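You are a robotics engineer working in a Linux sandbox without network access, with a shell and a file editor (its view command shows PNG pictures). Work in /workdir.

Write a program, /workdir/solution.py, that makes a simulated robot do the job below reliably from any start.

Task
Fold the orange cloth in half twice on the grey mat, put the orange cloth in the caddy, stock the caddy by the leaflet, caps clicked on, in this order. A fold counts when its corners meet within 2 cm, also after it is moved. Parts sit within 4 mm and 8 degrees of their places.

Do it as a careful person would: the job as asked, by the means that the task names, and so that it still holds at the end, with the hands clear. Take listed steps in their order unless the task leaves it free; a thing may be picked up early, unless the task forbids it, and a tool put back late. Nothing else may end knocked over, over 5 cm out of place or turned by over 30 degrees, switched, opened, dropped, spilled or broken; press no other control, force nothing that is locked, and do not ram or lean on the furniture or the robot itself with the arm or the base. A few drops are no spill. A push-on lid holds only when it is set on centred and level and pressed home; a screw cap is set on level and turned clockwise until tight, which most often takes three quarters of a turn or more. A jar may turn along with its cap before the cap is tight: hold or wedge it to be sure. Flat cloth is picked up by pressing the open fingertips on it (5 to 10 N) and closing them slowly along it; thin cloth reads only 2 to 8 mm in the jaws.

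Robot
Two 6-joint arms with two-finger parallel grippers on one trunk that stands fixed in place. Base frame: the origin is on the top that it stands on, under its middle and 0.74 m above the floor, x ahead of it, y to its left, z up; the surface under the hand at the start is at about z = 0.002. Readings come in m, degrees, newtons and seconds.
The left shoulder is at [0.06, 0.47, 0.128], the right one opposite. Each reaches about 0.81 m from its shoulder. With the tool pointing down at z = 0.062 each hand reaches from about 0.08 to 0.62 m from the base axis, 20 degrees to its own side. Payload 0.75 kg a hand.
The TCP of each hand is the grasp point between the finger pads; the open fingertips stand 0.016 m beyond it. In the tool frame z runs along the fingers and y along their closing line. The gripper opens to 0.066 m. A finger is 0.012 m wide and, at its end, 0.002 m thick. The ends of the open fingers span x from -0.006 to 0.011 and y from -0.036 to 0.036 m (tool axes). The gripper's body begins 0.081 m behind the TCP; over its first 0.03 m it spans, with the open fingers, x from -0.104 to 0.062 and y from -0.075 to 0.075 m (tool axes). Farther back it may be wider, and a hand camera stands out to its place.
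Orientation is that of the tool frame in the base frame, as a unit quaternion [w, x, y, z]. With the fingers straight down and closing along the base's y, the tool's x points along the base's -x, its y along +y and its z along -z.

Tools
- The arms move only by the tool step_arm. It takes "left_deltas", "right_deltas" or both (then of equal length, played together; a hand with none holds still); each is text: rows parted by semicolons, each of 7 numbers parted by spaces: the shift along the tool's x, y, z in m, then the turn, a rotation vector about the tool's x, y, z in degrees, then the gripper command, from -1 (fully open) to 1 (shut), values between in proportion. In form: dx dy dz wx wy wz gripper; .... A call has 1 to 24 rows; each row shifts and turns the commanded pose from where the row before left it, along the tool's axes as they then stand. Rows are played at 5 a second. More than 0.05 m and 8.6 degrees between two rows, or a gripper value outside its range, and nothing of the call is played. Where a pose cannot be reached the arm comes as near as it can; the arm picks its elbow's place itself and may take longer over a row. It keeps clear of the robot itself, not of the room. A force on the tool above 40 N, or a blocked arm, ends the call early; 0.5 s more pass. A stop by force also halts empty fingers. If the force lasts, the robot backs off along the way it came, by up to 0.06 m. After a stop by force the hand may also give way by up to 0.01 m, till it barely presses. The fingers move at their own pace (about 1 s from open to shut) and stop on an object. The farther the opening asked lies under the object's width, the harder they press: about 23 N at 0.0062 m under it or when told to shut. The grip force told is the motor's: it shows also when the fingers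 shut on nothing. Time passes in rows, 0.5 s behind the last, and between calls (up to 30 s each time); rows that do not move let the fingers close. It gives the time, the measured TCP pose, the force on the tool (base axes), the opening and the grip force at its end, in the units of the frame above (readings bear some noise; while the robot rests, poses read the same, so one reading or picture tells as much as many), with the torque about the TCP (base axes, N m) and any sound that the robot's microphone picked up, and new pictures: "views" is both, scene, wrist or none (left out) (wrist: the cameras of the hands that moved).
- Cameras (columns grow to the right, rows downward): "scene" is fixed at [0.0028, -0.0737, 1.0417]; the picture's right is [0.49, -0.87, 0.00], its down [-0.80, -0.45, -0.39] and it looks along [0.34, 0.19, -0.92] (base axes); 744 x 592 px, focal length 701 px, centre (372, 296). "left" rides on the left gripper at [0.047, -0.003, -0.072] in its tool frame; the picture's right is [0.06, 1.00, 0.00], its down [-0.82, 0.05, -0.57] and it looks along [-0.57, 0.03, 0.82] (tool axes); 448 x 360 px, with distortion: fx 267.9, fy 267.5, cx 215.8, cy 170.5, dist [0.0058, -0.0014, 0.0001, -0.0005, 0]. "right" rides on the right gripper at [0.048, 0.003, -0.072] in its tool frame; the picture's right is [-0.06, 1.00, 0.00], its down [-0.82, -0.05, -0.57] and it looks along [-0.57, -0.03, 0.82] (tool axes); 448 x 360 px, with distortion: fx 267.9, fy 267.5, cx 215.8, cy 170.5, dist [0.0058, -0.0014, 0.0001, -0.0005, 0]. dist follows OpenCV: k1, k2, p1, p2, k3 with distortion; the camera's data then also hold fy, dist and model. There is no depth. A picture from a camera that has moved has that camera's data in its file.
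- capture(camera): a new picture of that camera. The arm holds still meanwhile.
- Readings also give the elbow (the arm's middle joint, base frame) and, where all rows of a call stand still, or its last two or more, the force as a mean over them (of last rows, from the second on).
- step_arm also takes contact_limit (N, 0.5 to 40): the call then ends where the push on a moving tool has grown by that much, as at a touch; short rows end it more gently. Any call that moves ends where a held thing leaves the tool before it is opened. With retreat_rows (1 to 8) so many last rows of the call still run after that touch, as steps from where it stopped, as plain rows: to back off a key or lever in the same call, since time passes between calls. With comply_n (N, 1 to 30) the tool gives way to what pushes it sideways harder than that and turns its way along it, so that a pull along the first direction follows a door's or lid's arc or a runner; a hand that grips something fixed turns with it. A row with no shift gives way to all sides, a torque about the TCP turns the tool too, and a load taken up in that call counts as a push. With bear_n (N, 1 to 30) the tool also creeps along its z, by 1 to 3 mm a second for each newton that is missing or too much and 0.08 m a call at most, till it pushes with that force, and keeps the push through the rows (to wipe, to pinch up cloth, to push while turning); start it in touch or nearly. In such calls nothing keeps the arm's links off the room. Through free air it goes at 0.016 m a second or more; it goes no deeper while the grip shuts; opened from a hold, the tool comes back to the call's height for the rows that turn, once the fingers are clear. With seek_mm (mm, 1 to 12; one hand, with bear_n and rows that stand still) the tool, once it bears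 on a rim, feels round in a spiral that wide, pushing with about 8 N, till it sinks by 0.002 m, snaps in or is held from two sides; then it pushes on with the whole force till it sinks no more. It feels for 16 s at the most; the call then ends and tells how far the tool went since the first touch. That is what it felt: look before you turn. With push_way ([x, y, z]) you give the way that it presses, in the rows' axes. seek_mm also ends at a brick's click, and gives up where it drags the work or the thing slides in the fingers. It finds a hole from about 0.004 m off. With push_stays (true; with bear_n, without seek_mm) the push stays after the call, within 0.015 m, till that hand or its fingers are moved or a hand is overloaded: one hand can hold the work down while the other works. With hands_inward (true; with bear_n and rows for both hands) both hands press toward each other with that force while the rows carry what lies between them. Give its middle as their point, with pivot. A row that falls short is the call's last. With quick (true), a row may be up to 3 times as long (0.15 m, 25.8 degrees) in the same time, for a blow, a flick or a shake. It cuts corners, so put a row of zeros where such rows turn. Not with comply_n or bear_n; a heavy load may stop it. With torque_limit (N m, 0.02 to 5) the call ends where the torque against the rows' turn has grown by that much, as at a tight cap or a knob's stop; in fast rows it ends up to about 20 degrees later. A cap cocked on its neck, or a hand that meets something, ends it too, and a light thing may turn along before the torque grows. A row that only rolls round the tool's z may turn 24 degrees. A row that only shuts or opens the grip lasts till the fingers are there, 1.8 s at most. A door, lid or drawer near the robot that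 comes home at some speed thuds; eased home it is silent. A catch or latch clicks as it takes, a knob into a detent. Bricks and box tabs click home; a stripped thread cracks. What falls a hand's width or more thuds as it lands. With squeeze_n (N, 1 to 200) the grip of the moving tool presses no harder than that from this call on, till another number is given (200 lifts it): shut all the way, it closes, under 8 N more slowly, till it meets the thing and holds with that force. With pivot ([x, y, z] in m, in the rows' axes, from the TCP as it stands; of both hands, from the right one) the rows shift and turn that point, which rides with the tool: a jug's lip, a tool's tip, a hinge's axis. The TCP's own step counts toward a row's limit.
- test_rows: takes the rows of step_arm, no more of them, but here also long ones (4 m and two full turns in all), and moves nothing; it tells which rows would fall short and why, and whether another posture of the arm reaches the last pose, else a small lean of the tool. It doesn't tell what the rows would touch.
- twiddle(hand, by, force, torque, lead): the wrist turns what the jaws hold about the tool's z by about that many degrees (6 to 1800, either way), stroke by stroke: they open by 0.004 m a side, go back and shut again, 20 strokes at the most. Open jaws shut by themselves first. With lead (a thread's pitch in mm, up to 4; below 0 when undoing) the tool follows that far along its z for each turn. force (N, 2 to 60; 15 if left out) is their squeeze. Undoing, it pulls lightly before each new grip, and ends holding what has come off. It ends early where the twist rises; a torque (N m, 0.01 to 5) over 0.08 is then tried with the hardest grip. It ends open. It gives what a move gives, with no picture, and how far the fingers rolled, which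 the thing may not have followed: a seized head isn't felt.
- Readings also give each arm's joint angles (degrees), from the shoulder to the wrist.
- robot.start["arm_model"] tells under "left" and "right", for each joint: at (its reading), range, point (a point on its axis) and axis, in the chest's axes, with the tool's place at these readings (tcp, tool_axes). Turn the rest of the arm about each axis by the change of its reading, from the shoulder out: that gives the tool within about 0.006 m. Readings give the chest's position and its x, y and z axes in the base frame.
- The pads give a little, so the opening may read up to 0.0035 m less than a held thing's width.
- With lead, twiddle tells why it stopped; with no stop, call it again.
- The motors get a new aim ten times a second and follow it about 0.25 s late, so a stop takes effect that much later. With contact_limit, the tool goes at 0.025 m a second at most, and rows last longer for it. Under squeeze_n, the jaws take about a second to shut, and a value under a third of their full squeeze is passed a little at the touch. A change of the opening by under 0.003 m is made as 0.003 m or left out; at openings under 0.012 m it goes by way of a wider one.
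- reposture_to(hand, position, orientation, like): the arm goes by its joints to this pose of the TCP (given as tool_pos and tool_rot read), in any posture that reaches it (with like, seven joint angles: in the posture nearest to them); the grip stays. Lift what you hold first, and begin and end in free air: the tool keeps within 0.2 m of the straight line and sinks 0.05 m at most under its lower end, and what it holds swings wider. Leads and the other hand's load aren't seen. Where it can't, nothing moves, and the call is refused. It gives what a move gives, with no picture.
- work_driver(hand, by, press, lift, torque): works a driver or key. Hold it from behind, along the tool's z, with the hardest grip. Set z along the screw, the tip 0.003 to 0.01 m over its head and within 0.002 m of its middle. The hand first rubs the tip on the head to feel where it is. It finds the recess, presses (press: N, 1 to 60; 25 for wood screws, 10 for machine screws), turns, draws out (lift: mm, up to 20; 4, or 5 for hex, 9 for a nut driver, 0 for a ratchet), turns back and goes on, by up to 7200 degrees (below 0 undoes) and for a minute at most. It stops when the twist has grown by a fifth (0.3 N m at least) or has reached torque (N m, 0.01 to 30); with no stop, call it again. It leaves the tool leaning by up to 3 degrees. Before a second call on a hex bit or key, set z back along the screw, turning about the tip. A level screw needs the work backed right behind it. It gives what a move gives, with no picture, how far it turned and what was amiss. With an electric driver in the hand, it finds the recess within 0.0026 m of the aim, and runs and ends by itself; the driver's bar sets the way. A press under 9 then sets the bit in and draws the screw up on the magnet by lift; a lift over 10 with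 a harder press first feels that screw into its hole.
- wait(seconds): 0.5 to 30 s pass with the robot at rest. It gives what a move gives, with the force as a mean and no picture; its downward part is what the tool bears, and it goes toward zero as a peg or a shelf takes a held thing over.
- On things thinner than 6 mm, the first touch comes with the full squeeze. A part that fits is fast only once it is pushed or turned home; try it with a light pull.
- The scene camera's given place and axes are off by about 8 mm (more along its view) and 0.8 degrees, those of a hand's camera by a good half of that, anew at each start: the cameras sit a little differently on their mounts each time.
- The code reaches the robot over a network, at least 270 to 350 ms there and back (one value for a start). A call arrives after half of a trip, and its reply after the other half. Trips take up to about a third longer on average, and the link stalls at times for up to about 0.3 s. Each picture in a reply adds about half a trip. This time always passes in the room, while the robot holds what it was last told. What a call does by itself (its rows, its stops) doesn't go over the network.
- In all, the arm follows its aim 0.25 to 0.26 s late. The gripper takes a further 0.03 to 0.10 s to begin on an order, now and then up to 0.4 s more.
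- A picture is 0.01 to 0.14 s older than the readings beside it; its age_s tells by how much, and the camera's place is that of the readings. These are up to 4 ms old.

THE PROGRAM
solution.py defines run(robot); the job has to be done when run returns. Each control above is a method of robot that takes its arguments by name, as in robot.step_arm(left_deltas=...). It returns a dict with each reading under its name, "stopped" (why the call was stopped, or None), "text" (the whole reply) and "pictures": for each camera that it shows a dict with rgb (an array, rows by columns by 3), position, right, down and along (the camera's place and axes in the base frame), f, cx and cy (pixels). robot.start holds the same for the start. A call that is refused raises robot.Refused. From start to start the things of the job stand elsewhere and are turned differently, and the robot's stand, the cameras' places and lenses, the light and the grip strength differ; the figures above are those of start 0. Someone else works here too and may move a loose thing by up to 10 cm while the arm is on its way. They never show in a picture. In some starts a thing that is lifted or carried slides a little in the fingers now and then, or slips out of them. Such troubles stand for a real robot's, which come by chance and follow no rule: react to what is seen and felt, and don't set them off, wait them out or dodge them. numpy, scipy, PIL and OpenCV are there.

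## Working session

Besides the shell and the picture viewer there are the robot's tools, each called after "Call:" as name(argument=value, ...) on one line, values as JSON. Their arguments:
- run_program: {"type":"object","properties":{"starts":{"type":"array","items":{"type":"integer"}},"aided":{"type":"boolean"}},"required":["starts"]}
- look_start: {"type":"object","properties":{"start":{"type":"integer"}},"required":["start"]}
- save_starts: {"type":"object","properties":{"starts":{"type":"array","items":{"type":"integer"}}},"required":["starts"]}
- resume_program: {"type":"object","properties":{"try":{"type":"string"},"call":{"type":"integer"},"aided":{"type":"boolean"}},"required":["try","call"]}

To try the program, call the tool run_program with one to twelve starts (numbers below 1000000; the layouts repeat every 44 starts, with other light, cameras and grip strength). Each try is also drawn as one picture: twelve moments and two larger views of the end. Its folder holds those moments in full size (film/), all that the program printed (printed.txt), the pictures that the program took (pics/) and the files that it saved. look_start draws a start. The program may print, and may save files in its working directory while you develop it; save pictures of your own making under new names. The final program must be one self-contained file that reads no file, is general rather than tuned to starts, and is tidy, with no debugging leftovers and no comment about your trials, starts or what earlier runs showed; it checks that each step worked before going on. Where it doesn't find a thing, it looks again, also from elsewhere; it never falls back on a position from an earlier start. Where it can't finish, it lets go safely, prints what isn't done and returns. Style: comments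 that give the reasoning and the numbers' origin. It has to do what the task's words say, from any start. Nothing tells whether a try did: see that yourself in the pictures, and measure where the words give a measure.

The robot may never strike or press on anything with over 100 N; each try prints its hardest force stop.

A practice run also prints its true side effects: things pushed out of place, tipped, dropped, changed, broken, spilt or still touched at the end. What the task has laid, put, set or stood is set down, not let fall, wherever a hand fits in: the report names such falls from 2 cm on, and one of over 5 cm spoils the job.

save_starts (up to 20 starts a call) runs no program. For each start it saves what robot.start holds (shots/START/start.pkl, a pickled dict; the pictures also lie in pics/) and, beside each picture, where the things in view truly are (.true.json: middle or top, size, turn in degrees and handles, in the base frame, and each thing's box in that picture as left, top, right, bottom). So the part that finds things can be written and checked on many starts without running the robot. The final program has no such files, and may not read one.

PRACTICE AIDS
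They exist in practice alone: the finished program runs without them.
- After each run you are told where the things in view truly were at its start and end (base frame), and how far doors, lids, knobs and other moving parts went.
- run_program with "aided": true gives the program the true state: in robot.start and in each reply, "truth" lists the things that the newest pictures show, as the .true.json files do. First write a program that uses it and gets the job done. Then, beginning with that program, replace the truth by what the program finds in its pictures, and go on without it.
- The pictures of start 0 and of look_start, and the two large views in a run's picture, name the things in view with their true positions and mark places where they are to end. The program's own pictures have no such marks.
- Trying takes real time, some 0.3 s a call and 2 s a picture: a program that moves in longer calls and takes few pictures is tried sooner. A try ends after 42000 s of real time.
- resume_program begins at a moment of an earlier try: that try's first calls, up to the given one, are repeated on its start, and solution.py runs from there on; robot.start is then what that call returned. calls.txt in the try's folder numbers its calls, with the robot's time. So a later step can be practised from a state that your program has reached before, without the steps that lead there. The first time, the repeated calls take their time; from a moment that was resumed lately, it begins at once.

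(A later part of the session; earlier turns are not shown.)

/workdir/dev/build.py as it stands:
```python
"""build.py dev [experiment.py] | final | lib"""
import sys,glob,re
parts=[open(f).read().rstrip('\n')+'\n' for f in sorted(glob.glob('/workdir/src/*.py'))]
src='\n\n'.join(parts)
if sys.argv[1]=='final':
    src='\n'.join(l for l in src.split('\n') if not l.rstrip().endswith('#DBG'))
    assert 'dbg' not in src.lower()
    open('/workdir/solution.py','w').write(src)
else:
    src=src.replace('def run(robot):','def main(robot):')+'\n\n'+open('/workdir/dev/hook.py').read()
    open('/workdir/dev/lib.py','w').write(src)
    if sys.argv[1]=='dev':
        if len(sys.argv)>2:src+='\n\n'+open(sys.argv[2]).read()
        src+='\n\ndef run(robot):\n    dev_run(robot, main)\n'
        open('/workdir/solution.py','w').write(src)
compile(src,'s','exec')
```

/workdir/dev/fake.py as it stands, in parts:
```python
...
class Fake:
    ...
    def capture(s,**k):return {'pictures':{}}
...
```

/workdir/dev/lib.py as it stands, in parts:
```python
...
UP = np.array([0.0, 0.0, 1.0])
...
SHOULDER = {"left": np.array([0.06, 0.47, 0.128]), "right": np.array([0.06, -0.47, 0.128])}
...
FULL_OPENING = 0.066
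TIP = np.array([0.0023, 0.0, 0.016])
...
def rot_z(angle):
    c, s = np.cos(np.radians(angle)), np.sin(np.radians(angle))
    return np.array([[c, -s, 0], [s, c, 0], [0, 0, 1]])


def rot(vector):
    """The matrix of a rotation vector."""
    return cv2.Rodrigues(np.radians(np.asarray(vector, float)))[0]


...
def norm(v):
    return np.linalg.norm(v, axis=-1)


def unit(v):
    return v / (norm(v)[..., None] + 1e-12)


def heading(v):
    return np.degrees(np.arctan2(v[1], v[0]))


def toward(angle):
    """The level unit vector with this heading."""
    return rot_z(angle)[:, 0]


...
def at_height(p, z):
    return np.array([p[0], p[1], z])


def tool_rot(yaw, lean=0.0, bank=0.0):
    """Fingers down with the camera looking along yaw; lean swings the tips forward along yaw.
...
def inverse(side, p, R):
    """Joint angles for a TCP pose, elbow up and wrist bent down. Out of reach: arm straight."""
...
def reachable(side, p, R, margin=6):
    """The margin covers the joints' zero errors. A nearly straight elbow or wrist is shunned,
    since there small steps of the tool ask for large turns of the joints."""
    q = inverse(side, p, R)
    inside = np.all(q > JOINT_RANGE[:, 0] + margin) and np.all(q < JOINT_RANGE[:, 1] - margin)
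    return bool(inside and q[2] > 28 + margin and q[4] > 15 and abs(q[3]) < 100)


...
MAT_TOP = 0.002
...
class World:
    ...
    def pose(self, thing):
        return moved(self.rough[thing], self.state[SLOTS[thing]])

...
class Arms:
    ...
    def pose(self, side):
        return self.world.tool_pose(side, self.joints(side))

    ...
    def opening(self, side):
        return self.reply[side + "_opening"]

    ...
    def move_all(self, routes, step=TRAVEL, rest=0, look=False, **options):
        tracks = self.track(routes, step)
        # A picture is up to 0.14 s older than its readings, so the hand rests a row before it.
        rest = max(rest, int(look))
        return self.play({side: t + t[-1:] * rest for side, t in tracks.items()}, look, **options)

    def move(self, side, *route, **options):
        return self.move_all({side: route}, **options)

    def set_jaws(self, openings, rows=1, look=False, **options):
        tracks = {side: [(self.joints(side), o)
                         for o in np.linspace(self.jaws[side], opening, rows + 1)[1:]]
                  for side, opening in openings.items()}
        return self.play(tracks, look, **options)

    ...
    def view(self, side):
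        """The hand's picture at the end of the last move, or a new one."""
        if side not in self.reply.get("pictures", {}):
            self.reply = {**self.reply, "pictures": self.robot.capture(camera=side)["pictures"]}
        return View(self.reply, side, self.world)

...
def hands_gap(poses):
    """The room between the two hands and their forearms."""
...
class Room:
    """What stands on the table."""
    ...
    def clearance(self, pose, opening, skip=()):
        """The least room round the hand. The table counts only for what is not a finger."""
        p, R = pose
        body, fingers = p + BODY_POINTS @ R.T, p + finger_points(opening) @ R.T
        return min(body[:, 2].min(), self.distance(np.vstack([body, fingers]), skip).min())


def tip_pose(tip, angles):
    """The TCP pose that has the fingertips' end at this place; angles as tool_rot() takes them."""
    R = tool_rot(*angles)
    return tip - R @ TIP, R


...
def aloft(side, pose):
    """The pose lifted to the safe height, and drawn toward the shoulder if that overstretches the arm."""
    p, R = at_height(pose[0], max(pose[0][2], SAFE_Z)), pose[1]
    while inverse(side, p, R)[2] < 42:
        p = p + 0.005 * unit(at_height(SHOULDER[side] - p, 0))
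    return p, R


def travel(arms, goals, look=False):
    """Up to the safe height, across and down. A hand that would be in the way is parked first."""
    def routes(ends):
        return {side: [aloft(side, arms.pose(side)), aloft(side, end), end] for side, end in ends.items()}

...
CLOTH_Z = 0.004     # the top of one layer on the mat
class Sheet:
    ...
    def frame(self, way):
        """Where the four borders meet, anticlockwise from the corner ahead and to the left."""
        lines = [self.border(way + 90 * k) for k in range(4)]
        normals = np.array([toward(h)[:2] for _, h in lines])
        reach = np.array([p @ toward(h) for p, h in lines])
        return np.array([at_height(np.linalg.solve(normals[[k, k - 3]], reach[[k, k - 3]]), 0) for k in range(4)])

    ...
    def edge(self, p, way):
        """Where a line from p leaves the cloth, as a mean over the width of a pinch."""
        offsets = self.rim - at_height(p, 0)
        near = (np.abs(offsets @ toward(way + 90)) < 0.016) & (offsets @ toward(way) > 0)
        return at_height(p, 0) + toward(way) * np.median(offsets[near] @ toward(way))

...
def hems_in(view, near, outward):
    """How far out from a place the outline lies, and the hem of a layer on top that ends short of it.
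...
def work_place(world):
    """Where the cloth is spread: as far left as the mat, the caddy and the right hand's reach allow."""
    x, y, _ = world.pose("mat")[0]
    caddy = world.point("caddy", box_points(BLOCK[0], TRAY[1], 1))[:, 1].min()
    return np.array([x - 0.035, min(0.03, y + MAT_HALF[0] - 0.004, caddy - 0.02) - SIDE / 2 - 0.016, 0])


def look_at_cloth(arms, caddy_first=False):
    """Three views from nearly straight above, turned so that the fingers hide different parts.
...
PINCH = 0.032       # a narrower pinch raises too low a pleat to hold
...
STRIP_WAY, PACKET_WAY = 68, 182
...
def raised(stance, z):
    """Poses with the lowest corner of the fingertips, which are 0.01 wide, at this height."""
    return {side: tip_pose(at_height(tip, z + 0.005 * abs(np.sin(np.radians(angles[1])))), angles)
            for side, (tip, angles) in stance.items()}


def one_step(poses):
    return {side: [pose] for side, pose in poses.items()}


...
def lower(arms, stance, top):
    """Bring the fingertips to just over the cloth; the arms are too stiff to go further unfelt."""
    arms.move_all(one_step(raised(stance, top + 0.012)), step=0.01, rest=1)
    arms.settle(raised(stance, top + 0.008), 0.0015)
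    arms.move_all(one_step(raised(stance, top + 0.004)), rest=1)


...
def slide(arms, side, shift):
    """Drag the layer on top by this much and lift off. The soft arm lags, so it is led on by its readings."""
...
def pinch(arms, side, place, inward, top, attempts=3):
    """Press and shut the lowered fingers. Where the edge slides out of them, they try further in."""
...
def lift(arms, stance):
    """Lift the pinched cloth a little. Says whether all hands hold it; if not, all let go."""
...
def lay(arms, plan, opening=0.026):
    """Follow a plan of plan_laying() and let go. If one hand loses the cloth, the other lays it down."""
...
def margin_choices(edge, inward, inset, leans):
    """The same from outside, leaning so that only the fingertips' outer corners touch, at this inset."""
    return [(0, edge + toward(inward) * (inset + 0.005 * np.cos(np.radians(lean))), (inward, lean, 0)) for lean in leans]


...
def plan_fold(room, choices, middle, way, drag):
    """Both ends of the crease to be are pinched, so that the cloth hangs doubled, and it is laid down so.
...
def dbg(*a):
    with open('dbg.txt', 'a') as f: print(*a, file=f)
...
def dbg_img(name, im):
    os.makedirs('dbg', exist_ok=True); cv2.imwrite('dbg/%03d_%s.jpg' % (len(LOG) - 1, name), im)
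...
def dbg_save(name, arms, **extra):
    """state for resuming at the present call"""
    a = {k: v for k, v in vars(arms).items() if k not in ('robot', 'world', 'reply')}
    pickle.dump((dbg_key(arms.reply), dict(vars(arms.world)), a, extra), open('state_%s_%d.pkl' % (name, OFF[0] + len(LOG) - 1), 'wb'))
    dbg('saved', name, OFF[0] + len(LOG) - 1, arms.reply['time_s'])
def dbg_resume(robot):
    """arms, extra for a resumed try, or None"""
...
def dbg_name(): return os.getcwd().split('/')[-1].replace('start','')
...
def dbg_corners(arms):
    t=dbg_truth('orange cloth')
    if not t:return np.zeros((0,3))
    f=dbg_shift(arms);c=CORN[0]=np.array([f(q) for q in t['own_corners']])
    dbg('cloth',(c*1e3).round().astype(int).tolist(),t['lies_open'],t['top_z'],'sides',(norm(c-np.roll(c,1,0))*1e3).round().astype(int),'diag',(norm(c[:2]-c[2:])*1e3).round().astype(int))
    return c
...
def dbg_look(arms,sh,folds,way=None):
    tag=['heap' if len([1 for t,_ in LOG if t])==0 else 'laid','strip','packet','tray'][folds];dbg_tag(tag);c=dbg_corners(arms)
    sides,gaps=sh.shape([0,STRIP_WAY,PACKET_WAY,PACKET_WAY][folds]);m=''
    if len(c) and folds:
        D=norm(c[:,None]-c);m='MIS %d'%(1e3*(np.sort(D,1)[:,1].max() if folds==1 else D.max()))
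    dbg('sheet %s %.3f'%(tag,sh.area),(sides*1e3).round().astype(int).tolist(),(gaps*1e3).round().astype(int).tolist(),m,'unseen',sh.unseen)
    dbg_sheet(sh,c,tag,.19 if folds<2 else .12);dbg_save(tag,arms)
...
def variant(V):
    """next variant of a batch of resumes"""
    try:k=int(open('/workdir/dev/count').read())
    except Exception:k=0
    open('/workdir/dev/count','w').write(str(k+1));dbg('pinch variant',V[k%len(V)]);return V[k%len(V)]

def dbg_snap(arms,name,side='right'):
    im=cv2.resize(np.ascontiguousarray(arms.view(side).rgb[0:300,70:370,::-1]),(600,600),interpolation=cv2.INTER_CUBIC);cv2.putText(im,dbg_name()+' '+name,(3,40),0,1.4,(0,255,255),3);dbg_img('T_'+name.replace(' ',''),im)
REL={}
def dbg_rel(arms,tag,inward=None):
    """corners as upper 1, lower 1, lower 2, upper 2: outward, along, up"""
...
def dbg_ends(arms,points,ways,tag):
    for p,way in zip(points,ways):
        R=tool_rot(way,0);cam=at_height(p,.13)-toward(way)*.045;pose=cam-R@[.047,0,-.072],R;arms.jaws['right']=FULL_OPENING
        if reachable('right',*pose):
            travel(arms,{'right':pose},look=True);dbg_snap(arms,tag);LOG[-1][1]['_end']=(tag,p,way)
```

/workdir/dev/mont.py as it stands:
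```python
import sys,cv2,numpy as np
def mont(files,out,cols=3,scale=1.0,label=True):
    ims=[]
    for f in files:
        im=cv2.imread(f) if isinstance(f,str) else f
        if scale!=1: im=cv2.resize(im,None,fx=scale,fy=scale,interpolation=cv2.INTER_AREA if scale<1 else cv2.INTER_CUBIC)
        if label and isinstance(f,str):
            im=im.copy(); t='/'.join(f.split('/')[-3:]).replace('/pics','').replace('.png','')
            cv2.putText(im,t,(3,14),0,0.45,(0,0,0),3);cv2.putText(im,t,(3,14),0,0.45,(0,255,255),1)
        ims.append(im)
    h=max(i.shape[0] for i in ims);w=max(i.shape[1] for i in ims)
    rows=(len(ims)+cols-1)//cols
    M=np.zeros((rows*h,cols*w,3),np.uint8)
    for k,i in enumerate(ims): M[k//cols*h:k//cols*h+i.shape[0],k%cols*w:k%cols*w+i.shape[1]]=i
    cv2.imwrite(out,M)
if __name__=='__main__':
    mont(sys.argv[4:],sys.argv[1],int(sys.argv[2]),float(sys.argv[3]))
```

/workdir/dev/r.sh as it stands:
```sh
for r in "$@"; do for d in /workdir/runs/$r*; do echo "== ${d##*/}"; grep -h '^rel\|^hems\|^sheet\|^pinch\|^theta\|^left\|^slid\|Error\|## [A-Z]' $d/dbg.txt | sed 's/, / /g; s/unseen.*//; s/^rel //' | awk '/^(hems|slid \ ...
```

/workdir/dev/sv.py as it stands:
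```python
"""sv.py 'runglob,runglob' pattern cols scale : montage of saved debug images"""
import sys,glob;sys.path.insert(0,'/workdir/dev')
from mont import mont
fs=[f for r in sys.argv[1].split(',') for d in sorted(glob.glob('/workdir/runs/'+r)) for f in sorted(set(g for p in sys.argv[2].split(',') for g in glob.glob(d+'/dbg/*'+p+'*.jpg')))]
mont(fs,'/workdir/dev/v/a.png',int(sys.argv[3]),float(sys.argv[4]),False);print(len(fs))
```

View /workdir/dev/v/a.png

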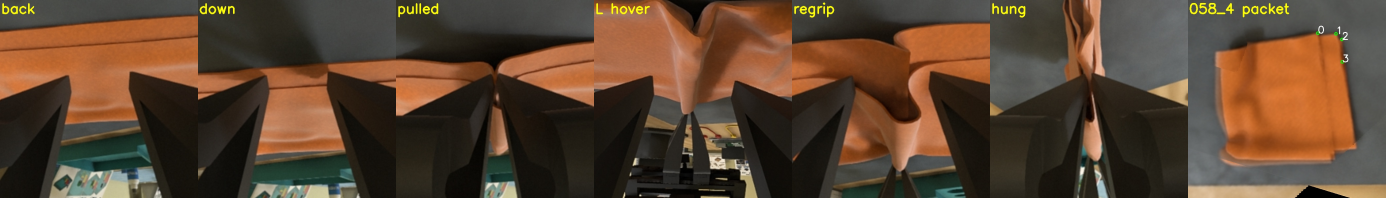

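```bash
cd /workdir; cat > dev/x35.py <<'E'
def bare2(arms,hem,crease,inward):
    for attempt in range(5):
        arms.jaws["right"]=PINCH
        travel(arms,raised({"right":(hem+toward(inward)*.01,(inward,20,0))},.045),look=True)
        outline,upper=hems_in(arms.view("right"),hem,inward+180)
        if outline-upper>MARGIN-.002:return hem-toward(inward)*outline,hem-toward(inward)*upper
        back=MARGIN+.001-outline+upper if outline>upper else .006 if attempt else MARGIN+.004
        stance={"right":(crease+toward(inward)*-.035,(inward,10,0))};arms.jaws["right"]=FULL_OPENING
        travel(arms,raised(stance,.04));lower(arms,stance,.007)
        slide(arms,"right",toward(inward)*back);dbg_rel(arms,"slid")
def main(robot):
    arms,e=dbg_resume(robot);room=Room(arms.world)
    if 'hem' not in e:
        sheet=look_at_cloth(arms);frame=sheet.frame(STRIP_WAY);o,c=(frame[1]+frame[2])/2,(frame[0]+frame[3])/2;inward=heading(c-o)
        hem,crease=(at_height(sheet.edge(p-toward(way)*.05,way),CLOTH_Z) for p,way in((o,inward+180),(c,inward)));dbg_rel(arms,'start',inward)
        hem,upper=bare2(arms,hem,crease,inward);e=dict(hem=hem,upper=upper,crease=crease,inward=inward,rel=dict(REL));arms.set_jaws({'right':PINCH});dbg_save('bared',arms,**e)
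    globals().update(variant(VARS));REL.update(e['rel']);hem,upper,crease,inward=(e[k] for k in('hem','upper','crease','inward'));b=toward(inward)
    draw=-b*DRAW
    tip=upper-b*GAP+b*.005*np.cos(np.radians(LR))*np.sign(LR)
    ch={'left':margin_choices(crease+draw,inward+180,INL,range(15,50,5)),'right':[(0,tip+draw,(inward,LR2,0))]}
    plan=plan_fold(room,ch,work_place(room.world)+[-.1,.06,0],PACKET_WAY,.07)
    L,R=({s:plan[0][s]} for s in SHOULDER);R0={'right':(tip,(inward,LR,0))}
    arms.jaws.update(left=OPL,right=OPR)
    if LR<15:arms.move_all(one_step(raised(R0,.03)))
    else:travel(arms,raised({**R0,'left':(L['left'][0]-draw,L['left'][1])},.05))
    lower(arms,R0,.003);dbg_snap(arms,'down')
    pinch(arms,'right',R0['right'],inward,.003,1);dbg_rel(arms,'R shut');dbg_snap(arms,'shut')
    arms.move_all(one_step(raised(R0,.012)),tied=True);arms.move_all(one_step(raised(R,.025)),step=.006,rest=1,tied=True);dbg('pinch',arms.opening('right'));dbg_rel(arms,'pulled')
    if LR<15:arms.move('left',aloft('left',raised(L,.05)['left']))
    arms.move_all(one_step(raised(L,.05)),look=True);dbg_snap(arms,'L hover','left')
    lower(arms,L,.005);pinch(arms,'left',L['left'],inward+180,.005,4);dbg_rel(arms,'L shut')
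    if lift(arms,plan[0]):
        arms.move_all({s:[tip_pose(*p)] for s,p in plan[1].items()},step=.015,rest=2,tied=True);dbg_rel(arms,'hung');dbg_snap(arms,'hung');lay(arms,plan)
    dbg_rel(arms,'laid',PACKET_WAY-90)
    sh=look_at_cloth(arms);dbg_look(arms,sh,2)
MARGIN=.007;GAP=.001;LR=20;LR2=20;DRAW=.025;INL=-.003;OPL=.04;OPR=.032
VARS=[dict(),dict(GAP=.002,LR=-15,LR2=15),dict(GAP=-.001,LR=30,LR2=30,OPR=.044)]
E
rm -f dev/count; python dev/build.py dev dev/x35.py
```

```text
(no output)
```

Call:
resume_program(try="066_start3", call=87, aided=true)

```text
start 3: the program ran to its end; ended at 377 s after 49 calls; force stops 0; side effects: none; picture: runs/084_start3/film.png
truly, at the start (base frame, m): orange cloth middle [0.403, -0.126, 0.019], its own corners [[0.294, -0.099, 0.003], [0.356, -0.157, 0.003], [0.468, -0.224, 0.005], [0.468, -0.012, 0.004]], 37% lying open; grey mat top [0.375, -0.145, 0.002], turned -90.0 degrees; caddy top [0.446, 0.2, 0.004], turned -90.0 degrees; white spray bottle middle [0.4, 0.433, 0.048], turned 146.0 degrees; red air blower middle [0.142, 0.165, 0.059], turned -32.0 degrees; yellow swab tube middle [0.227, 0.153, 0.039], turned -153.0 degrees; green putty pot middle [0.025, 0.302, 0.022], turned -145.0 degrees; blue bottle cap middle [0.314, 0.337, 0.015], turned 52.0 degrees; black tube cap middle [0.206, 0.402, 0.009], turned -45.0 degrees; green pot lid middle [0.246, 0.295, 0.008], turned -62.0 degrees; teal cleaning caddy middle [0.415, 0.2, 0.017], turned -90.0 degrees; leaflet middle [0.644, 0.285, 0.133], turned -90.0 degrees
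truly, at the end (base frame, m): orange cloth middle [0.31, -0.028, 0.011], its own corners [[0.359, -0.124, 0.003], [0.362, -0.112, 0.003], [0.406, -0.027, 0.003], [0.378, 0.009, 0.003]], 31% lying open; grey mat top [0.375, -0.145, 0.002], turned -90.0 degrees; caddy top [0.446, 0.2, 0.004], turned -90.0 degrees; white spray bottle middle [0.4, 0.433, 0.048], turned 146.0 degrees; red air blower middle [0.142, 0.165, 0.059], turned -32.0 degrees; yellow swab tube middle [0.227, 0.153, 0.039], turned -153.0 degrees; green putty pot middle [0.025, 0.302, 0.022], turned -145.0 degrees; blue bottle cap middle [0.314, 0.337, 0.015], turned 52.0 degrees; black tube cap middle [0.206, 0.402, 0.009], turned -45.0 degrees; green pot lid middle [0.246, 0.295, 0.008], turned -62.0 degrees; teal cleaning caddy middle [0.415, 0.2, 0.017], turned -90.0 degrees; leaflet middle [0.644, 0.285, 0.133], turned -90.0 degrees; red data lead middle [0.233, -0.453, 0.002]; blue data lead middle [0.427, -0.453, 0.002]
```

Call:
resume_program(try="066_start3", call=87, aided=true)

```text
start 3: the program ran to its end; ended at 376 s after 49 calls; force stops 0; side effects: none; picture: runs/085_start3/film.png
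truly, at the start (base frame, m): orange cloth middle [0.403, -0.126, 0.019], its own corners [[0.294, -0.099, 0.003], [0.356, -0.157, 0.003], [0.468, -0.224, 0.005], [0.468, -0.012, 0.004]], 37% lying open; grey mat top [0.375, -0.145, 0.002], turned -90.0 degrees; caddy top [0.446, 0.2, 0.004], turned -90.0 degrees; white spray bottle middle [0.4, 0.433, 0.048], turned 146.0 degrees; red air blower middle [0.142, 0.165, 0.059], turned -32.0 degrees; yellow swab tube middle [0.227, 0.153, 0.039], turned -153.0 degrees; green putty pot middle [0.025, 0.302, 0.022], turned -145.0 degrees; blue bottle cap middle [0.314, 0.337, 0.015], turned 52.0 degrees; black tube cap middle [0.206, 0.402, 0.009], turned -45.0 degrees; green pot lid middle [0.246, 0.295, 0.008], turned -62.0 degrees; teal cleaning caddy middle [0.415, 0.2, 0.017], turned -90.0 degrees; leaflet middle [0.644, 0.285, 0.133], turned -90.0 degrees
truly, at the end (base frame, m): orange cloth middle [0.309, -0.033, 0.009], its own corners [[0.365, -0.128, 0.003], [0.367, -0.121, 0.003], [0.407, -0.01, 0.003], [0.355, -0.015, 0.003]], 32% lying open; grey mat top [0.375, -0.145, 0.002], turned -90.0 degrees; caddy top [0.446, 0.2, 0.004], turned -90.0 degrees; white spray bottle middle [0.4, 0.433, 0.048], turned 146.0 degrees; red air blower middle [0.142, 0.165, 0.059], turned -32.0 degrees; yellow swab tube middle [0.227, 0.153, 0.039], turned -153.0 degrees; green putty pot middle [0.025, 0.302, 0.022], turned -145.0 degrees; blue bottle cap middle [0.314, 0.337, 0.015], turned 52.0 degrees; black tube cap middle [0.206, 0.402, 0.009], turned -45.0 degrees; green pot lid middle [0.246, 0.295, 0.008], turned -62.0 degrees; teal cleaning caddy middle [0.415, 0.2, 0.017], turned -90.0 degrees; leaflet middle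 [0.644, 0.285, 0.133], turned -90.0 degrees; red data lead middle [0.233, -0.453, 0.002]; blue data lead middle [0.427, -0.453, 0.002]
```

Call:
resume_program(try="066_start3", call=87, aided=true)

```text
start 3: the program ran to its end; ended at 379 s after 52 calls; force stops 0; side effects: none; picture: runs/086_start3/film.png
truly, at the start (base frame, m): orange cloth middle [0.403, -0.126, 0.019], its own corners [[0.294, -0.099, 0.003], [0.356, -0.157, 0.003], [0.468, -0.224, 0.005], [0.468, -0.012, 0.004]], 37% lying open; grey mat top [0.375, -0.145, 0.002], turned -90.0 degrees; caddy top [0.446, 0.2, 0.004], turned -90.0 degrees; white spray bottle middle [0.4, 0.433, 0.048], turned 146.0 degrees; red air blower middle [0.142, 0.165, 0.059], turned -32.0 degrees; yellow swab tube middle [0.227, 0.153, 0.039], turned -153.0 degrees; green putty pot middle [0.025, 0.302, 0.022], turned -145.0 degrees; blue bottle cap middle [0.314, 0.337, 0.015], turned 52.0 degrees; black tube cap middle [0.206, 0.402, 0.009], turned -45.0 degrees; green pot lid middle [0.246, 0.295, 0.008], turned -62.0 degrees; teal cleaning caddy middle [0.415, 0.2, 0.017], turned -90.0 degrees; leaflet middle [0.644, 0.285, 0.133], turned -90.0 degrees
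truly, at the end (base frame, m): orange cloth middle [0.313, -0.03, 0.013], its own corners [[0.367, -0.128, 0.003], [0.357, -0.133, 0.003], [0.387, -0.06, 0.003], [0.346, -0.021, 0.003]], 34% lying open; grey mat top [0.375, -0.145, 0.002], turned -90.0 degrees; caddy top [0.446, 0.2, 0.004], turned -90.0 degrees; white spray bottle middle [0.4, 0.433, 0.048], turned 146.0 degrees; red air blower middle [0.142, 0.165, 0.059], turned -32.0 degrees; yellow swab tube middle [0.227, 0.153, 0.039], turned -153.0 degrees; green putty pot middle [0.025, 0.302, 0.022], turned -145.0 degrees; blue bottle cap middle [0.314, 0.337, 0.015], turned 52.0 degrees; black tube cap middle [0.206, 0.402, 0.009], turned -45.0 degrees; green pot lid middle [0.246, 0.295, 0.008], turned -62.0 degrees; teal cleaning caddy middle [0.415, 0.2, 0.017], turned -90.0 degrees; leaflet middle [0.644, 0.285, 0.133], turned -90.0 degrees; yellow data lead middle [0.33, -0.453, 0.002]; red data lead middle [0.233, -0.453, 0.002]; blue data lead middle [0.427, -0.453, 0.002]
```

```bash
cd /workdir; bash dev/r.sh 084 085 086; python dev/sv.py '084*,085*,086*' S_,T_ 5 .45
```

```text
== 084_start3
start [[-1 131 3] [-3 139 3] [3 -139 3] [3 -143 7]]
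hems -1.0 -5.5 0.005 0.004 | slid [ 4. 10. 0.] [ 4. 2. -8.] | slid [[-7 131 6] [-3 139 3] [2 -138 3] [-2 -132 8]]
hems -2.7 -15.0 0.246 0.027 | pinch variant {} | pinch right 0.0017 | R shut [[-5 124 5] [-3 139 3] [3 -137 3] [4 -127 8]]
pinch 0.002 | pulled [[11 113 3] [-3 139 5] [3 -137 3] [25 -128 3]]
pinch left 0.0022 | L shut [[10 115 3] [-16 138 4] [-6 -137 3] [13 -126 4]]
hung [[-8 -5 28] [-78 60 3] [-63 -56 3] [11 -5 21]]
laid [[102 -34 3] [18 13 3] [-18 -13 3] [114 -37 3]]
sheet packet 0.334 [131 188 185 147] [4 0 24 9] MIS 134 
== 085_start3
start [[-1 131 3] [-3 139 3] [3 -139 3] [3 -143 7]]
hems -1.0 -23.5 0.004 0.004 | slid [ 4. 10. 0.] [ 2. 2. -7.] | slid [[-7 130 6] [-3 139 3] [2 -138 3] [-3 -135 8]]
hems -2.7 -15.0 0.248 0.042 | pinch variant {'GAP': 0.002 'LR': -15 'LR2': 15} | pinch right 0.002 | R shut [[0 119 3] [-3 139 3] [2 -138 3] [6 -127 8]]
pinch 0.002 | pulled [[12 114 3] [-3 139 5] [2 -138 3] [32 -123 3]]
pinch left 0.0062 | L shut [[14 113 3] [-7 138 5] [-11 -136 3] [22 -124 3]]
hung [[27 22 42] [-59 45 3] [-59 -59 3] [38 -28 34]]
laid [[108 -18 3] [-2 26 3] [2 -26 3] [115 -20 3]]
sheet packet 0.345 [137 201 167 148] [2 3 21 3] MIS 125 
== 086_start3
start [[-1 131 3] [-3 139 3] [3 -139 3] [3 -143 7]]
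hems -1.0 -5.5 0.004 0.004 | slid [ 4. 10. 0.] [ 3. 3. -7.] | slid [[-8 130 6] [-3 139 3] [2 -138 3] [-4 -134 8]]
hems -3.0 -16.2 0.235 0.039 | pinch variant {'GAP': -0.001 'LR': 30 'LR2': 30 'OPR': 0.044} | pinch right 0.0025 | R shut [[2 111 3] [-3 139 5] [1 -138 3] [7 -122 9]]
pinch 0.0025 | pulled [[19 102 3] [-3 139 5] [2 -139 3] [24 -128 3]]
pinch left 0.0017 | L shut [[22 101 3] [-5 139 4] [-6 -139 3] [18 -130 3]]
hung [[18 0 35] [-44 55 3] [-42 -44 3] [19 -17 17]]
laid [[92 -13 3] [20 20 3] [-20 -20 3] [87 -3 3]]
sheet packet 0.353 [140 214 154 164] [3 8 20 10] MIS 112 
15
```

View /workdir/dev/v/a.png

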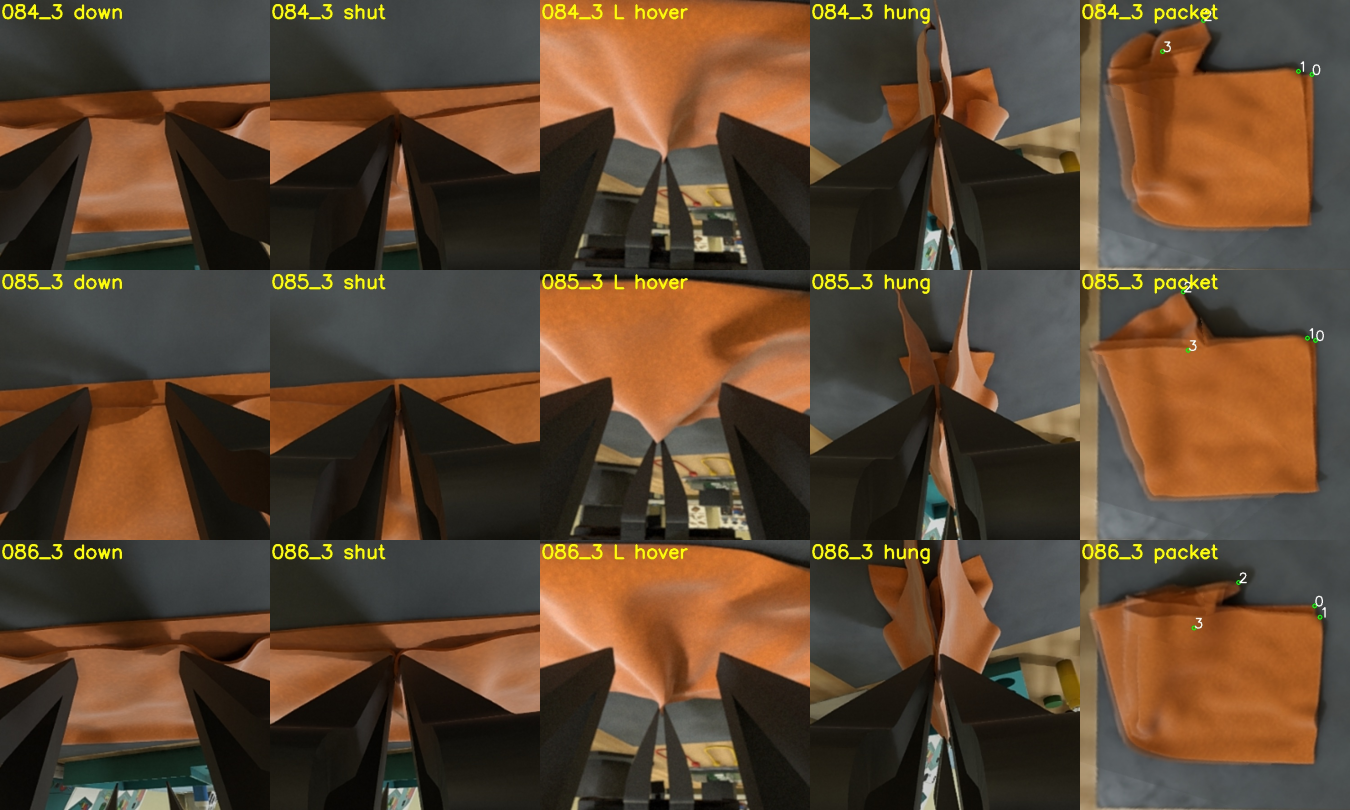

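```bash
cd /workdir; for f in $(grep -l 'sheet tray' runs/*/dbg.txt); do echo $f; grep '^cloth\|^sheet\|^pinch\|^laid with\|resumed' $f | sed 's/, / /g; s/sides.*//' | cut -c1-150; done; cat dev/x24.py; sed -n 60,171p src/a_kin.py
```

```text
runs/031_start6/dbg.txt
cloth [[313 -165 5] [367 -221 3] [512 -268 3] [470 -83 12]] 0.29 0.065 
sheet laid 0.301 [182 117 147 142] [8 1 9 12]  unseen 0
cloth [[313 -165 5] [367 -222 3] [512 -268 3] [470 -83 12]] 0.29 0.065 
sheet laid 0.302 [183 117 147 143] [7 1 9 13]  unseen 0
cloth [[313 -165 5] [367 -222 3] [512 -268 3] [470 -83 12]] 0.29 0.065 
sheet laid 0.302 [183 118 147 141] [6 1 9 12]  unseen 0
cloth [[314 -165 5] [367 -223 3] [512 -268 3] [470 -83 12]] 0.29 0.064 
sheet laid 0.302 [180 120 148 140] [5 0 9 13]  unseen 0
pinch right 0.0023
laid with [0.0023] [[0.9 2.0 3.0]]
cloth [[374 -245 7] [417 -136 4] [312 -67 3] [335 -90 12]] 0.39 0.058 
sheet laid 0.415 [162 132 225 264] [8 23 2 58]  unseen 0
pinch left 0.0027
pinch right 0.0023
laid with [0.0027 0.0023] [[2.8 -6.4 -0.4] [0.8 1.2 2.6]]
cloth [[167 -276 1] [253 -71 4] [256 87 1] [394 -153 7]] 0.74 0.021 
sheet laid 0.754 [143 302 295 281] [5 7 30 5]  unseen 0
pinch left 0.0059
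pinch right 0.0023
laid with [0.002 0.0023] [[-6.3 4.4 3.6] [-6.7 -2.3 1.3]]
cloth [[255 -256 5] [257 13 8] [511 17 3] [500 -258 3]] 0.9 0.025 
sheet laid 0.937 [264 273 256 283] [5 3 3 1]  unseen 0
cloth [[214 -257 4] [225 17 8] [498 10 4] [486 -266 6]] 1.0 0.009 
sheet laid 1.018 [280 278 277 283] [5 2 0 3]  unseen 0
pinch left 0.0023
pinch right 0.0
pinch right 0.002
laid with [0.0023 0.0023] [[3.3 -6.4 0.5] [-6.2 -5.9 1.9]]
cloth [[446 -189 5] [190 -92 12] [186 -82 3] [444 -182 3]] 0.5 0.018 
sheet strip 0.527 [143 287 142 283] [2 8 5 1] MIS 14 unseen 0
pinch left 0.002
pinch right 0.0023
laid with [0.002 0.0023] [[0.8 -0.7 2.3] [1.5 2.8 2.8]]
cloth [[348 -135 4] [350 -121 3] [358 -128 4] [361 -126 9]] 0.26 0.022 
sheet packet 0.276 [151 154 142 136] [6 13 12 3] MIS 16 unseen 0
pinch left 0.0039
laid with [0.0035] [[-3.2 2.6 0.2]]
cloth [[484 132 10] [481 140 5] [491 139 6] [496 140 8]] 0.23 0.043 
sheet tray 0.219 [149 132 124 121] [7 9 4 1] MIS 15 unseen 0
runs/048_start4/dbg.txt
resumed /workdir/runs/046_start4/state_packet_134.pkl 0.0007000000000000617
cloth [[366 -139 7] [366 -136 6] [357 -147 5] [336 -155 3]] 0.28 0.023 
pinch left 0.0037
laid with [0.0037] [[-4.0 3.2 4.6]]
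cloth [[508 166 10] [508 172 10] [510 169 5] [488 143 10]] 0.25 0.035 
sheet tray 0.245 [152 164 129 119] [1 26 10 2] MIS 35 unseen 0
def main(robot):
    arms,e=dbg_resume(robot);room=Room(arms.world);FILM[0]=1
    sh=look_at_cloth(arms);dbg_corners(arms)
    stow(arms,room,sh);sh=look_at_cloth(arms,True);dbg_look(arms,sh,3)
def norm(v):
    return np.linalg.norm(v, axis=-1)


def unit(v):
    return v / (norm(v)[..., None] + 1e-12)


def heading(v):
    return np.degrees(np.arctan2(v[1], v[0]))


def toward(angle):
    """The level unit vector with this heading."""
    return rot_z(angle)[:, 0]


def wrap(angle, period=360):
    return (angle + period / 2) % period - period / 2


def at_height(p, z):
    return np.array([p[0], p[1], z])


def tool_rot(yaw, lean=0.0, bank=0.0):
    """Fingers down with the camera looking along yaw; lean swings the tips forward along yaw.

    The closing line stays level, so that both fingertips meet a flat top together, unless bank
    swings the tips to the left.
    """
    return rot_z(yaw) @ rot([bank, 0, 0]) @ rot_y(-lean) @ FINGERS_DOWN


def forward(side, q):
    """TCP position and rotation at joint angles q, with each joint's point and axis."""
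    base = rot_z(q[0])
    upper = base @ rot_y(q[1])
    fore = upper @ rot_y(q[2])
    rolled = fore @ rot_z(q[3])
    bent = rolled @ rot_y(q[4])
    tool = bent @ rot_z(q[5])
    elbow = SHOULDER[side] + upper @ UPPER_ARM
    wrist = elbow + fore[:, 2] * FOREARM
    points = np.array([SHOULDER[side], SHOULDER[side], elbow, wrist, wrist, wrist])
    axes = np.array([UP, base[:, 1], upper[:, 1], fore[:, 2], rolled[:, 1], bent[:, 2]])
    return wrist + tool[:, 2] * WRIST_TO_TCP, tool, points, axes


def inverse(side, p, R):
    """Joint angles for a TCP pose, elbow up and wrist bent down. Out of reach: arm straight."""
    wrist = p - R[:, 2] * WRIST_TO_TCP - SHOULDER[side]
    upper = norm(UPPER_ARM)
    offset = np.degrees(np.arctan2(UPPER_ARM[0], UPPER_ARM[2]))
    cos_bend = (wrist @ wrist - upper ** 2 - FOREARM ** 2) / (2 * upper * FOREARM)
    bend = np.arccos(np.clip(cos_bend, -1, 1))
    slant = np.arctan2(norm(wrist[:2]), wrist[2])
    slant -= np.arctan2(FOREARM * np.sin(bend), upper + FOREARM * np.cos(bend))
    q = [heading(wrist), np.degrees(slant) - offset, np.degrees(bend) + offset]
    M = (rot_z(q[0]) @ rot_y(q[1] + q[2])).T @ R
    return np.array(q + [heading(M[:, 2]), np.degrees(np.arccos(np.clip(M[2, 2], -1, 1))),
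                         heading([-M[2, 0], M[2, 1]])])


def reachable(side, p, R, margin=6):
    """The margin covers the joints' zero errors. A nearly straight elbow or wrist is shunned,
    since there small steps of the tool ask for large turns of the joints."""
    q = inverse(side, p, R)
    inside = np.all(q > JOINT_RANGE[:, 0] + margin) and np.all(q < JOINT_RANGE[:, 1] - margin)
    return bool(inside and q[2] > 28 + margin and q[4] > 15 and abs(q[3]) < 100)


def jacobian(side, q):
    """TCP shift (m) and turn (rad) for one radian of each joint."""
    p, _, points, axes = forward(side, q)
    return np.hstack([np.cross(axes, p - points), axes]).T


def gravity_torque(side, q):
    """The joints' load from rough link masses; only its run with the posture matters."""
    _, R, points, axes = forward(side, q)
    elbow, wrist = points[2], points[3]
    links = [(2, 0.8, (SHOULDER[side] + elbow) / 2), (3, 0.6, (elbow + wrist) / 2),
             (5, 0.5, wrist + R[:, 2] * 0.07), (6, 0.1, wrist + R @ [-0.06, 0, 0.1])]
    torque = np.zeros(6)
    for joints, mass, centre in links:
        arm = centre - points[:joints]
        torque[:joints] += 9.81 * mass * (arm[:, 0] * axes[:joints, 1] - arm[:, 1] * axes[:joints, 0])
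    return torque


def between(side, start, end, fractions):
    """Poses on the straight way. The tool rolls the way round that its last joint allows."""
    (p0, R0), (p1, R1) = start, end
    swing, roll = swing_and_roll(side, start, end)
    return [(p0 + (p1 - p0) * t, rot(swing * t) @ R0 @ rot_z(roll * t)) for t in fractions]


def swing_and_roll(side, start, end):
    R0, R1 = start[1], end[1]
    axis = np.cross(R0[:, 2], R1[:, 2])
    swing = unit(axis) * np.degrees(np.arctan2(norm(axis), R0[:, 2] @ R1[:, 2]))
    roll = heading(((rot(swing) @ R0).T @ R1)[:, 0])
    by_joint = inverse(side, *end)[5] - inverse(side, *start)[5]
    return swing, roll + 360 * np.round((by_joint - roll) / 360)


def looking_at(target, yaw, lean, height):
    """The TCP pose at this height whose camera has the target in the middle of its picture."""
    R = tool_rot(yaw, lean)
    ray, offset = R @ CAMERA_LOOKS, R @ CAMERA_AT
    return target - ray * (height + offset[2] - target[2]) / -ray[2] - offset, R
```

```bash
cd /workdir; L=$(grep -l '^theta' runs/*/dbg.txt | cut -d/ -f2 | cut -c1-3); echo $L; bash dev/r.sh $L | cut -c1-150; python dev/sv.py "$(echo $L | sed 's/ /*,/g')*" S_,T_ 6 .4
```

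```text
068 069 070
== 068_start3
pinch variant {} | start [[-1 131 3] [-3 139 3] [3 -139 3] [3 -143 7]]
pinch left 0.0017 | pinch right 0.0008 | shut [[-5 122 3] [-8 135 3] [-4 -138 13] [-14 -147 3]]
theta 5 | left 94.15367928378518 (15 45 -30) | top [[-5 122 3] [-8 135 3] [-2 -2 117] [-23 -10 114]]
low [[-5 122 4] [-7 136 3] [-3 127 18] [-31 164 3]]
pinch [0.0017 0.0008] | laid [[-5 122 4] [-7 135 3] [-8 148 20] [-30 164 3]]
sheet packet 0.286 [156 137 148 160] [3 14 3 10] MIS 48 
== 069_start3
pinch variant {'INR': 0.021 'SHORT': 0.015} | pinch right 0.0025 | pinch left 0.0 | theta 10 | left 90.71602844728663 (15 40 -30) | pinch [0.0 0.0022]
== 070_start3
pinch variant {'INR': 0.027 'SHORT': 0.02} | start [[-1 131 3] [-3 139 3] [3 -139 3] [3 -143 7]]
pinch right 0.0039 | pinch left 0.0 | shut [[11 106 3] [10 114 3] [-3 -136 17] [10 -141 23]]
theta 5 | left 59.405410375608476 (15 40 -30) | top [[11 106 3] [10 114 3] [-6 -24 120] [7 -30 127]]
low [[11 106 3] [10 114 3] [-6 86 22] [8 82 28]]
pinch [0.0 0.0039] | laid [[12 106 3] [10 114 3] [-7 78 26] [11 76 31]]
sheet packet 0.218 [109 145 118 146] [4 6 0 6] MIS 47 
18
```

View /workdir/dev/v/a.png

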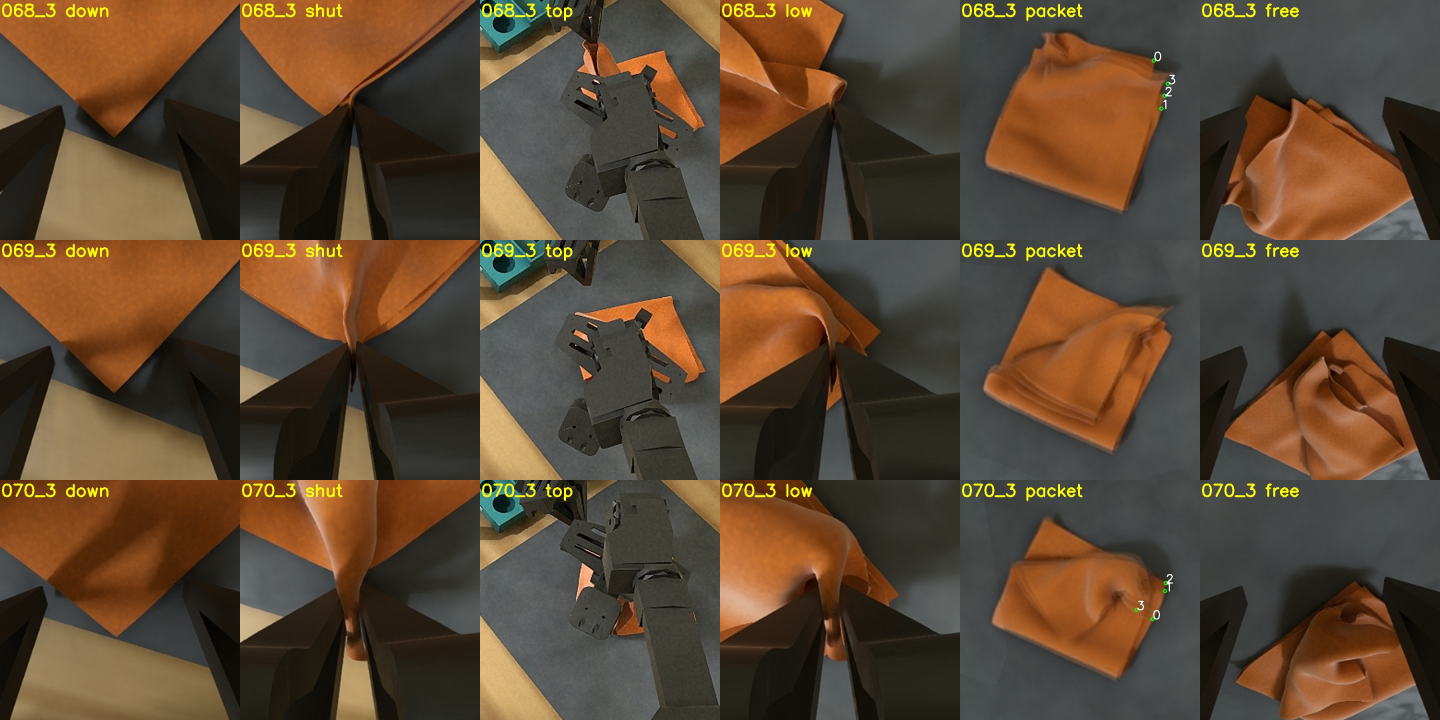

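```bash
cd /workdir; cat > dev/x36.py <<'E'
def scene(arms,tag,at,half=70):
    r=arms.robot.capture(camera='scene');P=r['pictures']['scene']
    m=at-P['position'];u=int(P['cx']+P['f']*(m@P['right'])/(m@P['along']));v=int(P['cy']+P['f']*(m@P['down'])/(m@P['along']))
    im=np.pad(P['rgb'][...,::-1],((200,200),(200,200),(0,0)))[v+200-half:v+200+half,u+200-half:u+200+half];im=cv2.resize(np.ascontiguousarray(im),(600,600),interpolation=cv2.INTER_CUBIC)
    cv2.putText(im,dbg_name()+' '+tag,(3,40),0,1.4,(0,255,255),3);dbg_img('T_'+tag,im)
def aimed(R,z):
    ax=np.cross(R[:,2],z);return rot(unit(ax)*np.degrees(np.arctan2(norm(ax),R[:,2]@z)))@R
TS=np.array([0,.03,.1,.2,.3,.4,.5,.6,.7,.8,.9,.97,1])
def page(side,tip0,R0,tip1,z1,a,flip,zend):
    ax=np.cross(UP,a);R1=aimed(rot(ax*flip*.5)@R0,unit(R0[:,2]+z1));R1=aimed(rot(ax*flip*.5)@R1,z1) if False else None
    out=[];R=R0;prev=0
    for t in TS:
        z=unit(R0[:,2]*(1-t)+z1*t);R=aimed(R0,z)
        tip=tip0+(tip1-tip0)*t;h=np.interp(t,[0,.03,.15,.4,.6,.85,.97,1],[.006,.022,.06,APEX,APEX,.065,zend+.012,zend])
        out.append((at_height(tip,h),R))
    # the roll that leaves the turned page untwisted
    want=aimed(rot(ax*180)@R0,z1);roll=heading((out[-1][1].T@want)[:,0]);sense=np.sign(ax@unit(R0[:,2]+z1));roll=roll%360 if sense>0 else roll%360-360
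    roll*=flip/180
    return [(p-(R@rot_z(roll*t))@TIP,R@rot_z(roll*t)) for (p,R),t in zip(out,np.clip((TS-.03)/.87,0,1))],roll
def ok(room,side,route):
    q=np.array([inverse(side,*P) for P in route])
    return all(reachable(side,*P) for P in route) and np.abs(np.diff(q[:,5])).max()<100,q[[0,-1]].round().astype(int).tolist(),round(min(room.clearance(P,0) for P in route),3)
def classic(arms,room,sh):
    f=sh.frame(STRIP_WAY);f=[at_height(p,MAT_TOP) for p in f]   # 0 near closed, 1 near open, 2 far open, 3 far closed
    a=unit(f[2]-f[1]+f[3]-f[0]);b=unit(f[0]-f[1]+f[3]-f[2]);dbg_rel(arms,'start',heading(b))
    d0,d1=unit(a+b),unit(b-a);st,routes={},{}
    def axis(h,l):return tool_rot(h,l)[:,2]
    for fl in(0,180):
        place=f[1]+d0*INR,(heading(d0)+fl,LR if fl==0 else -min(LR,38),0)
        r,roll=page('right',place[0],tool_rot(*place[1]),f[2]+d1*(INR+SHORT),axis(heading(d1),LR1),a,180,ZEND);g=ok(room,'right',r);dbg('theta',fl,round(roll),g)
        if g[0] and g[2]>.004 and 'right' not in st:st['right'],routes['right']=place,r
    for flip in FLIPS:
      for fl in(0,180):
        for h1 in(-100,-90,-80,-70):
            place=at_height(f[0]+a*.02-b*(INL+.005*np.cos(np.radians(LL))),MAT_TOP),(heading(-b)+fl,LL if fl==0 else -LL,0)
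            r,roll=page('left',place[0],tool_rot(*place[1]),f[3]-a*.012-b*.008,axis(h1,45),a,flip,ZEND);g=ok(room,'left',r)
            gap=min(hands_gap({'left':P,'right':Q}) for P,Q in zip(r,routes['right']))
            if g[0] and g[2]>.004 and gap>.01 and 'left' not in st:st['left'],routes['left']=place,r;dbg('left',flip,fl,h1,round(roll),g,round(gap,3))
    arms.jaws.update(left=PINCH,right=min(2*INR+.02,.066));travel(arms,raised(st,.05))
    L,R=({s:st[s]} for s in SHOULDER)
    lower(arms,R,MAT_TOP);dbg_snap(arms,'down');pinch(arms,'right',st['right'],heading(d0),MAT_TOP,1);dbg_snap(arms,'shut');dbg_rel(arms,'R shut')
    lower(arms,L,.005);pinch(arms,'left',st['left'],heading(-b),.005,3);dbg_rel(arms,'L shut')
    arms.move_all({s:r[1:7] for s,r in routes.items()},step=.012,tied=True);dbg_rel(arms,'top')
    arms.move_all({s:r[7:] for s,r in routes.items()},step=.012,tied=True,rest=1);dbg_rel(arms,'low');dbg_snap(arms,'low');dbg('pinch',[arms.opening(s) for s in st])
    arms.set_jaws(dict.fromkeys(st,.03),rows=3);dbg_snap(arms,'open')
    arms.move_all({s:[(arms.pose(s)[0]-arms.pose(s)[1][:,2]*k+UP*z,arms.pose(s)[1]) for k,z in((.025,-.008),(.05,.02))] for s in st},step=.01);dbg_rel(arms,'laid')
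    return f[2],heading(d1)
def main(robot):
    globals().update(variant(VARS))
    arms,e=dbg_resume(robot);room=Room(arms.world)
    sh=look_at_cloth(arms);dbg_corners(arms)
    p,way=classic(arms,room,sh)
    sh=look_at_cloth(arms);dbg_look(arms,sh,2);dbg_ends(arms,[p],[way],'free')
INL=.002;INR=.022;SHORT=0;APEX=.1;LR=40;LR1=45;LL=25;ZEND=.028;FLIPS=(180,120,0)
VARS=[dict()]
E
rm -f dev/count; python dev/build.py dev dev/x36.py
```

```text
(no output)
```

Call:
resume_program(try="066_start3", call=87, aided=true)

```text
start 3: the program ran to its end; ended at 391 s after 50 calls; force stops 0; side effects: none; picture: runs/087_start3/film.png
truly, at the start (base frame, m): orange cloth middle [0.403, -0.126, 0.019], its own corners [[0.294, -0.099, 0.003], [0.356, -0.157, 0.003], [0.468, -0.224, 0.005], [0.468, -0.012, 0.004]], 37% lying open; grey mat top [0.375, -0.145, 0.002], turned -90.0 degrees; caddy top [0.446, 0.2, 0.004], turned -90.0 degrees; white spray bottle middle [0.4, 0.433, 0.048], turned 146.0 degrees; red air blower middle [0.142, 0.165, 0.059], turned -32.0 degrees; yellow swab tube middle [0.227, 0.153, 0.039], turned -153.0 degrees; green putty pot middle [0.025, 0.302, 0.022], turned -145.0 degrees; blue bottle cap middle [0.314, 0.337, 0.015], turned 52.0 degrees; black tube cap middle [0.206, 0.402, 0.009], turned -45.0 degrees; green pot lid middle [0.246, 0.295, 0.008], turned -62.0 degrees; teal cleaning caddy middle [0.415, 0.2, 0.017], turned -90.0 degrees; leaflet middle [0.644, 0.285, 0.133], turned -90.0 degrees
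truly, at the end (base frame, m): orange cloth middle [0.407, -0.112, 0.01], its own corners [[0.457, -0.202, 0.03], [0.439, -0.186, 0.003], [0.448, -0.186, 0.003], [0.443, -0.18, 0.029]], 25% lying open; grey mat top [0.375, -0.145, 0.002], turned -90.0 degrees; caddy top [0.445, 0.204, 0.004], turned -90.0 degrees; white spray bottle middle [0.4, 0.433, 0.048], turned 146.0 degrees; red air blower middle [0.142, 0.165, 0.059], turned -32.0 degrees; yellow swab tube middle [0.227, 0.153, 0.039], turned -153.0 degrees; green putty pot middle [0.025, 0.302, 0.022], turned -145.0 degrees; blue bottle cap middle [0.314, 0.337, 0.015], turned 52.0 degrees; black tube cap middle [0.206, 0.402, 0.009], turned -45.0 degrees; green pot lid middle [0.246, 0.295, 0.008], turned -62.0 degrees; blue data lead middle [0.427, -0.453, 0.002]; teal cleaning caddy middle [0.414, 0.204, 0.017], turned -90.0 degrees; leaflet middle [0.644, 0.285, 0.133], turned -90.0 degrees
```

```bash
cd /workdir; bash dev/r.sh 087; grep '^theta\|^left' runs/087*/dbg.txt;  python dev/sv.py '087*' S_,T_ 6 .4
```

```text
== 087_start3
pinch variant {} | start [[-1 131 3] [-3 139 3] [3 -139 3] [3 -143 7]]
theta 0 107 (np.True_ [[85 16 124 -65 39 114] [18 35 87 48 71 63]] np.float64(0.02)) | theta 180 106 (np.True_ [[85 15 124 -61 38 -69] [19 35 87 48 71 -117]] np.float64(0.016)) | left 180 0 -70 -228 (
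pinch left 0.0 | pinch left 0.0 | pinch left 0.0 | L shut [[2 121 3] [-1 131 3] [-2 -138 4] [2 -140 17]]
top [[2 121 3] [-1 131 3] [-6 -19 102] [2 -15 112]]
low [[4 122 3] [0 132 3] [-16 119 37] [-5 126 43]]
pinch [0.0025 0.0] | laid [[3 123 3] [0 132 3] [-4 125 29] [12 146 30]]
sheet packet 0.264 [138 154 122 144] [4 5 1 3] MIS 36 
theta 0 107 (np.True_, [[85, 16, 124, -65, 39, 114], [18, 35, 87, 48, 71, 63]], np.float64(0.02))
theta 180 106 (np.True_, [[85, 15, 124, -61, 38, -69], [19, 35, 87, 48, 71, -117]], np.float64(0.016))
left 180 0 -70 -228 (np.True_, [[-57, 26, 99, -29, 44, 74], [-46, 49, 62, -33, 32, -146]], np.float64(0.007)) 0.033
6
```

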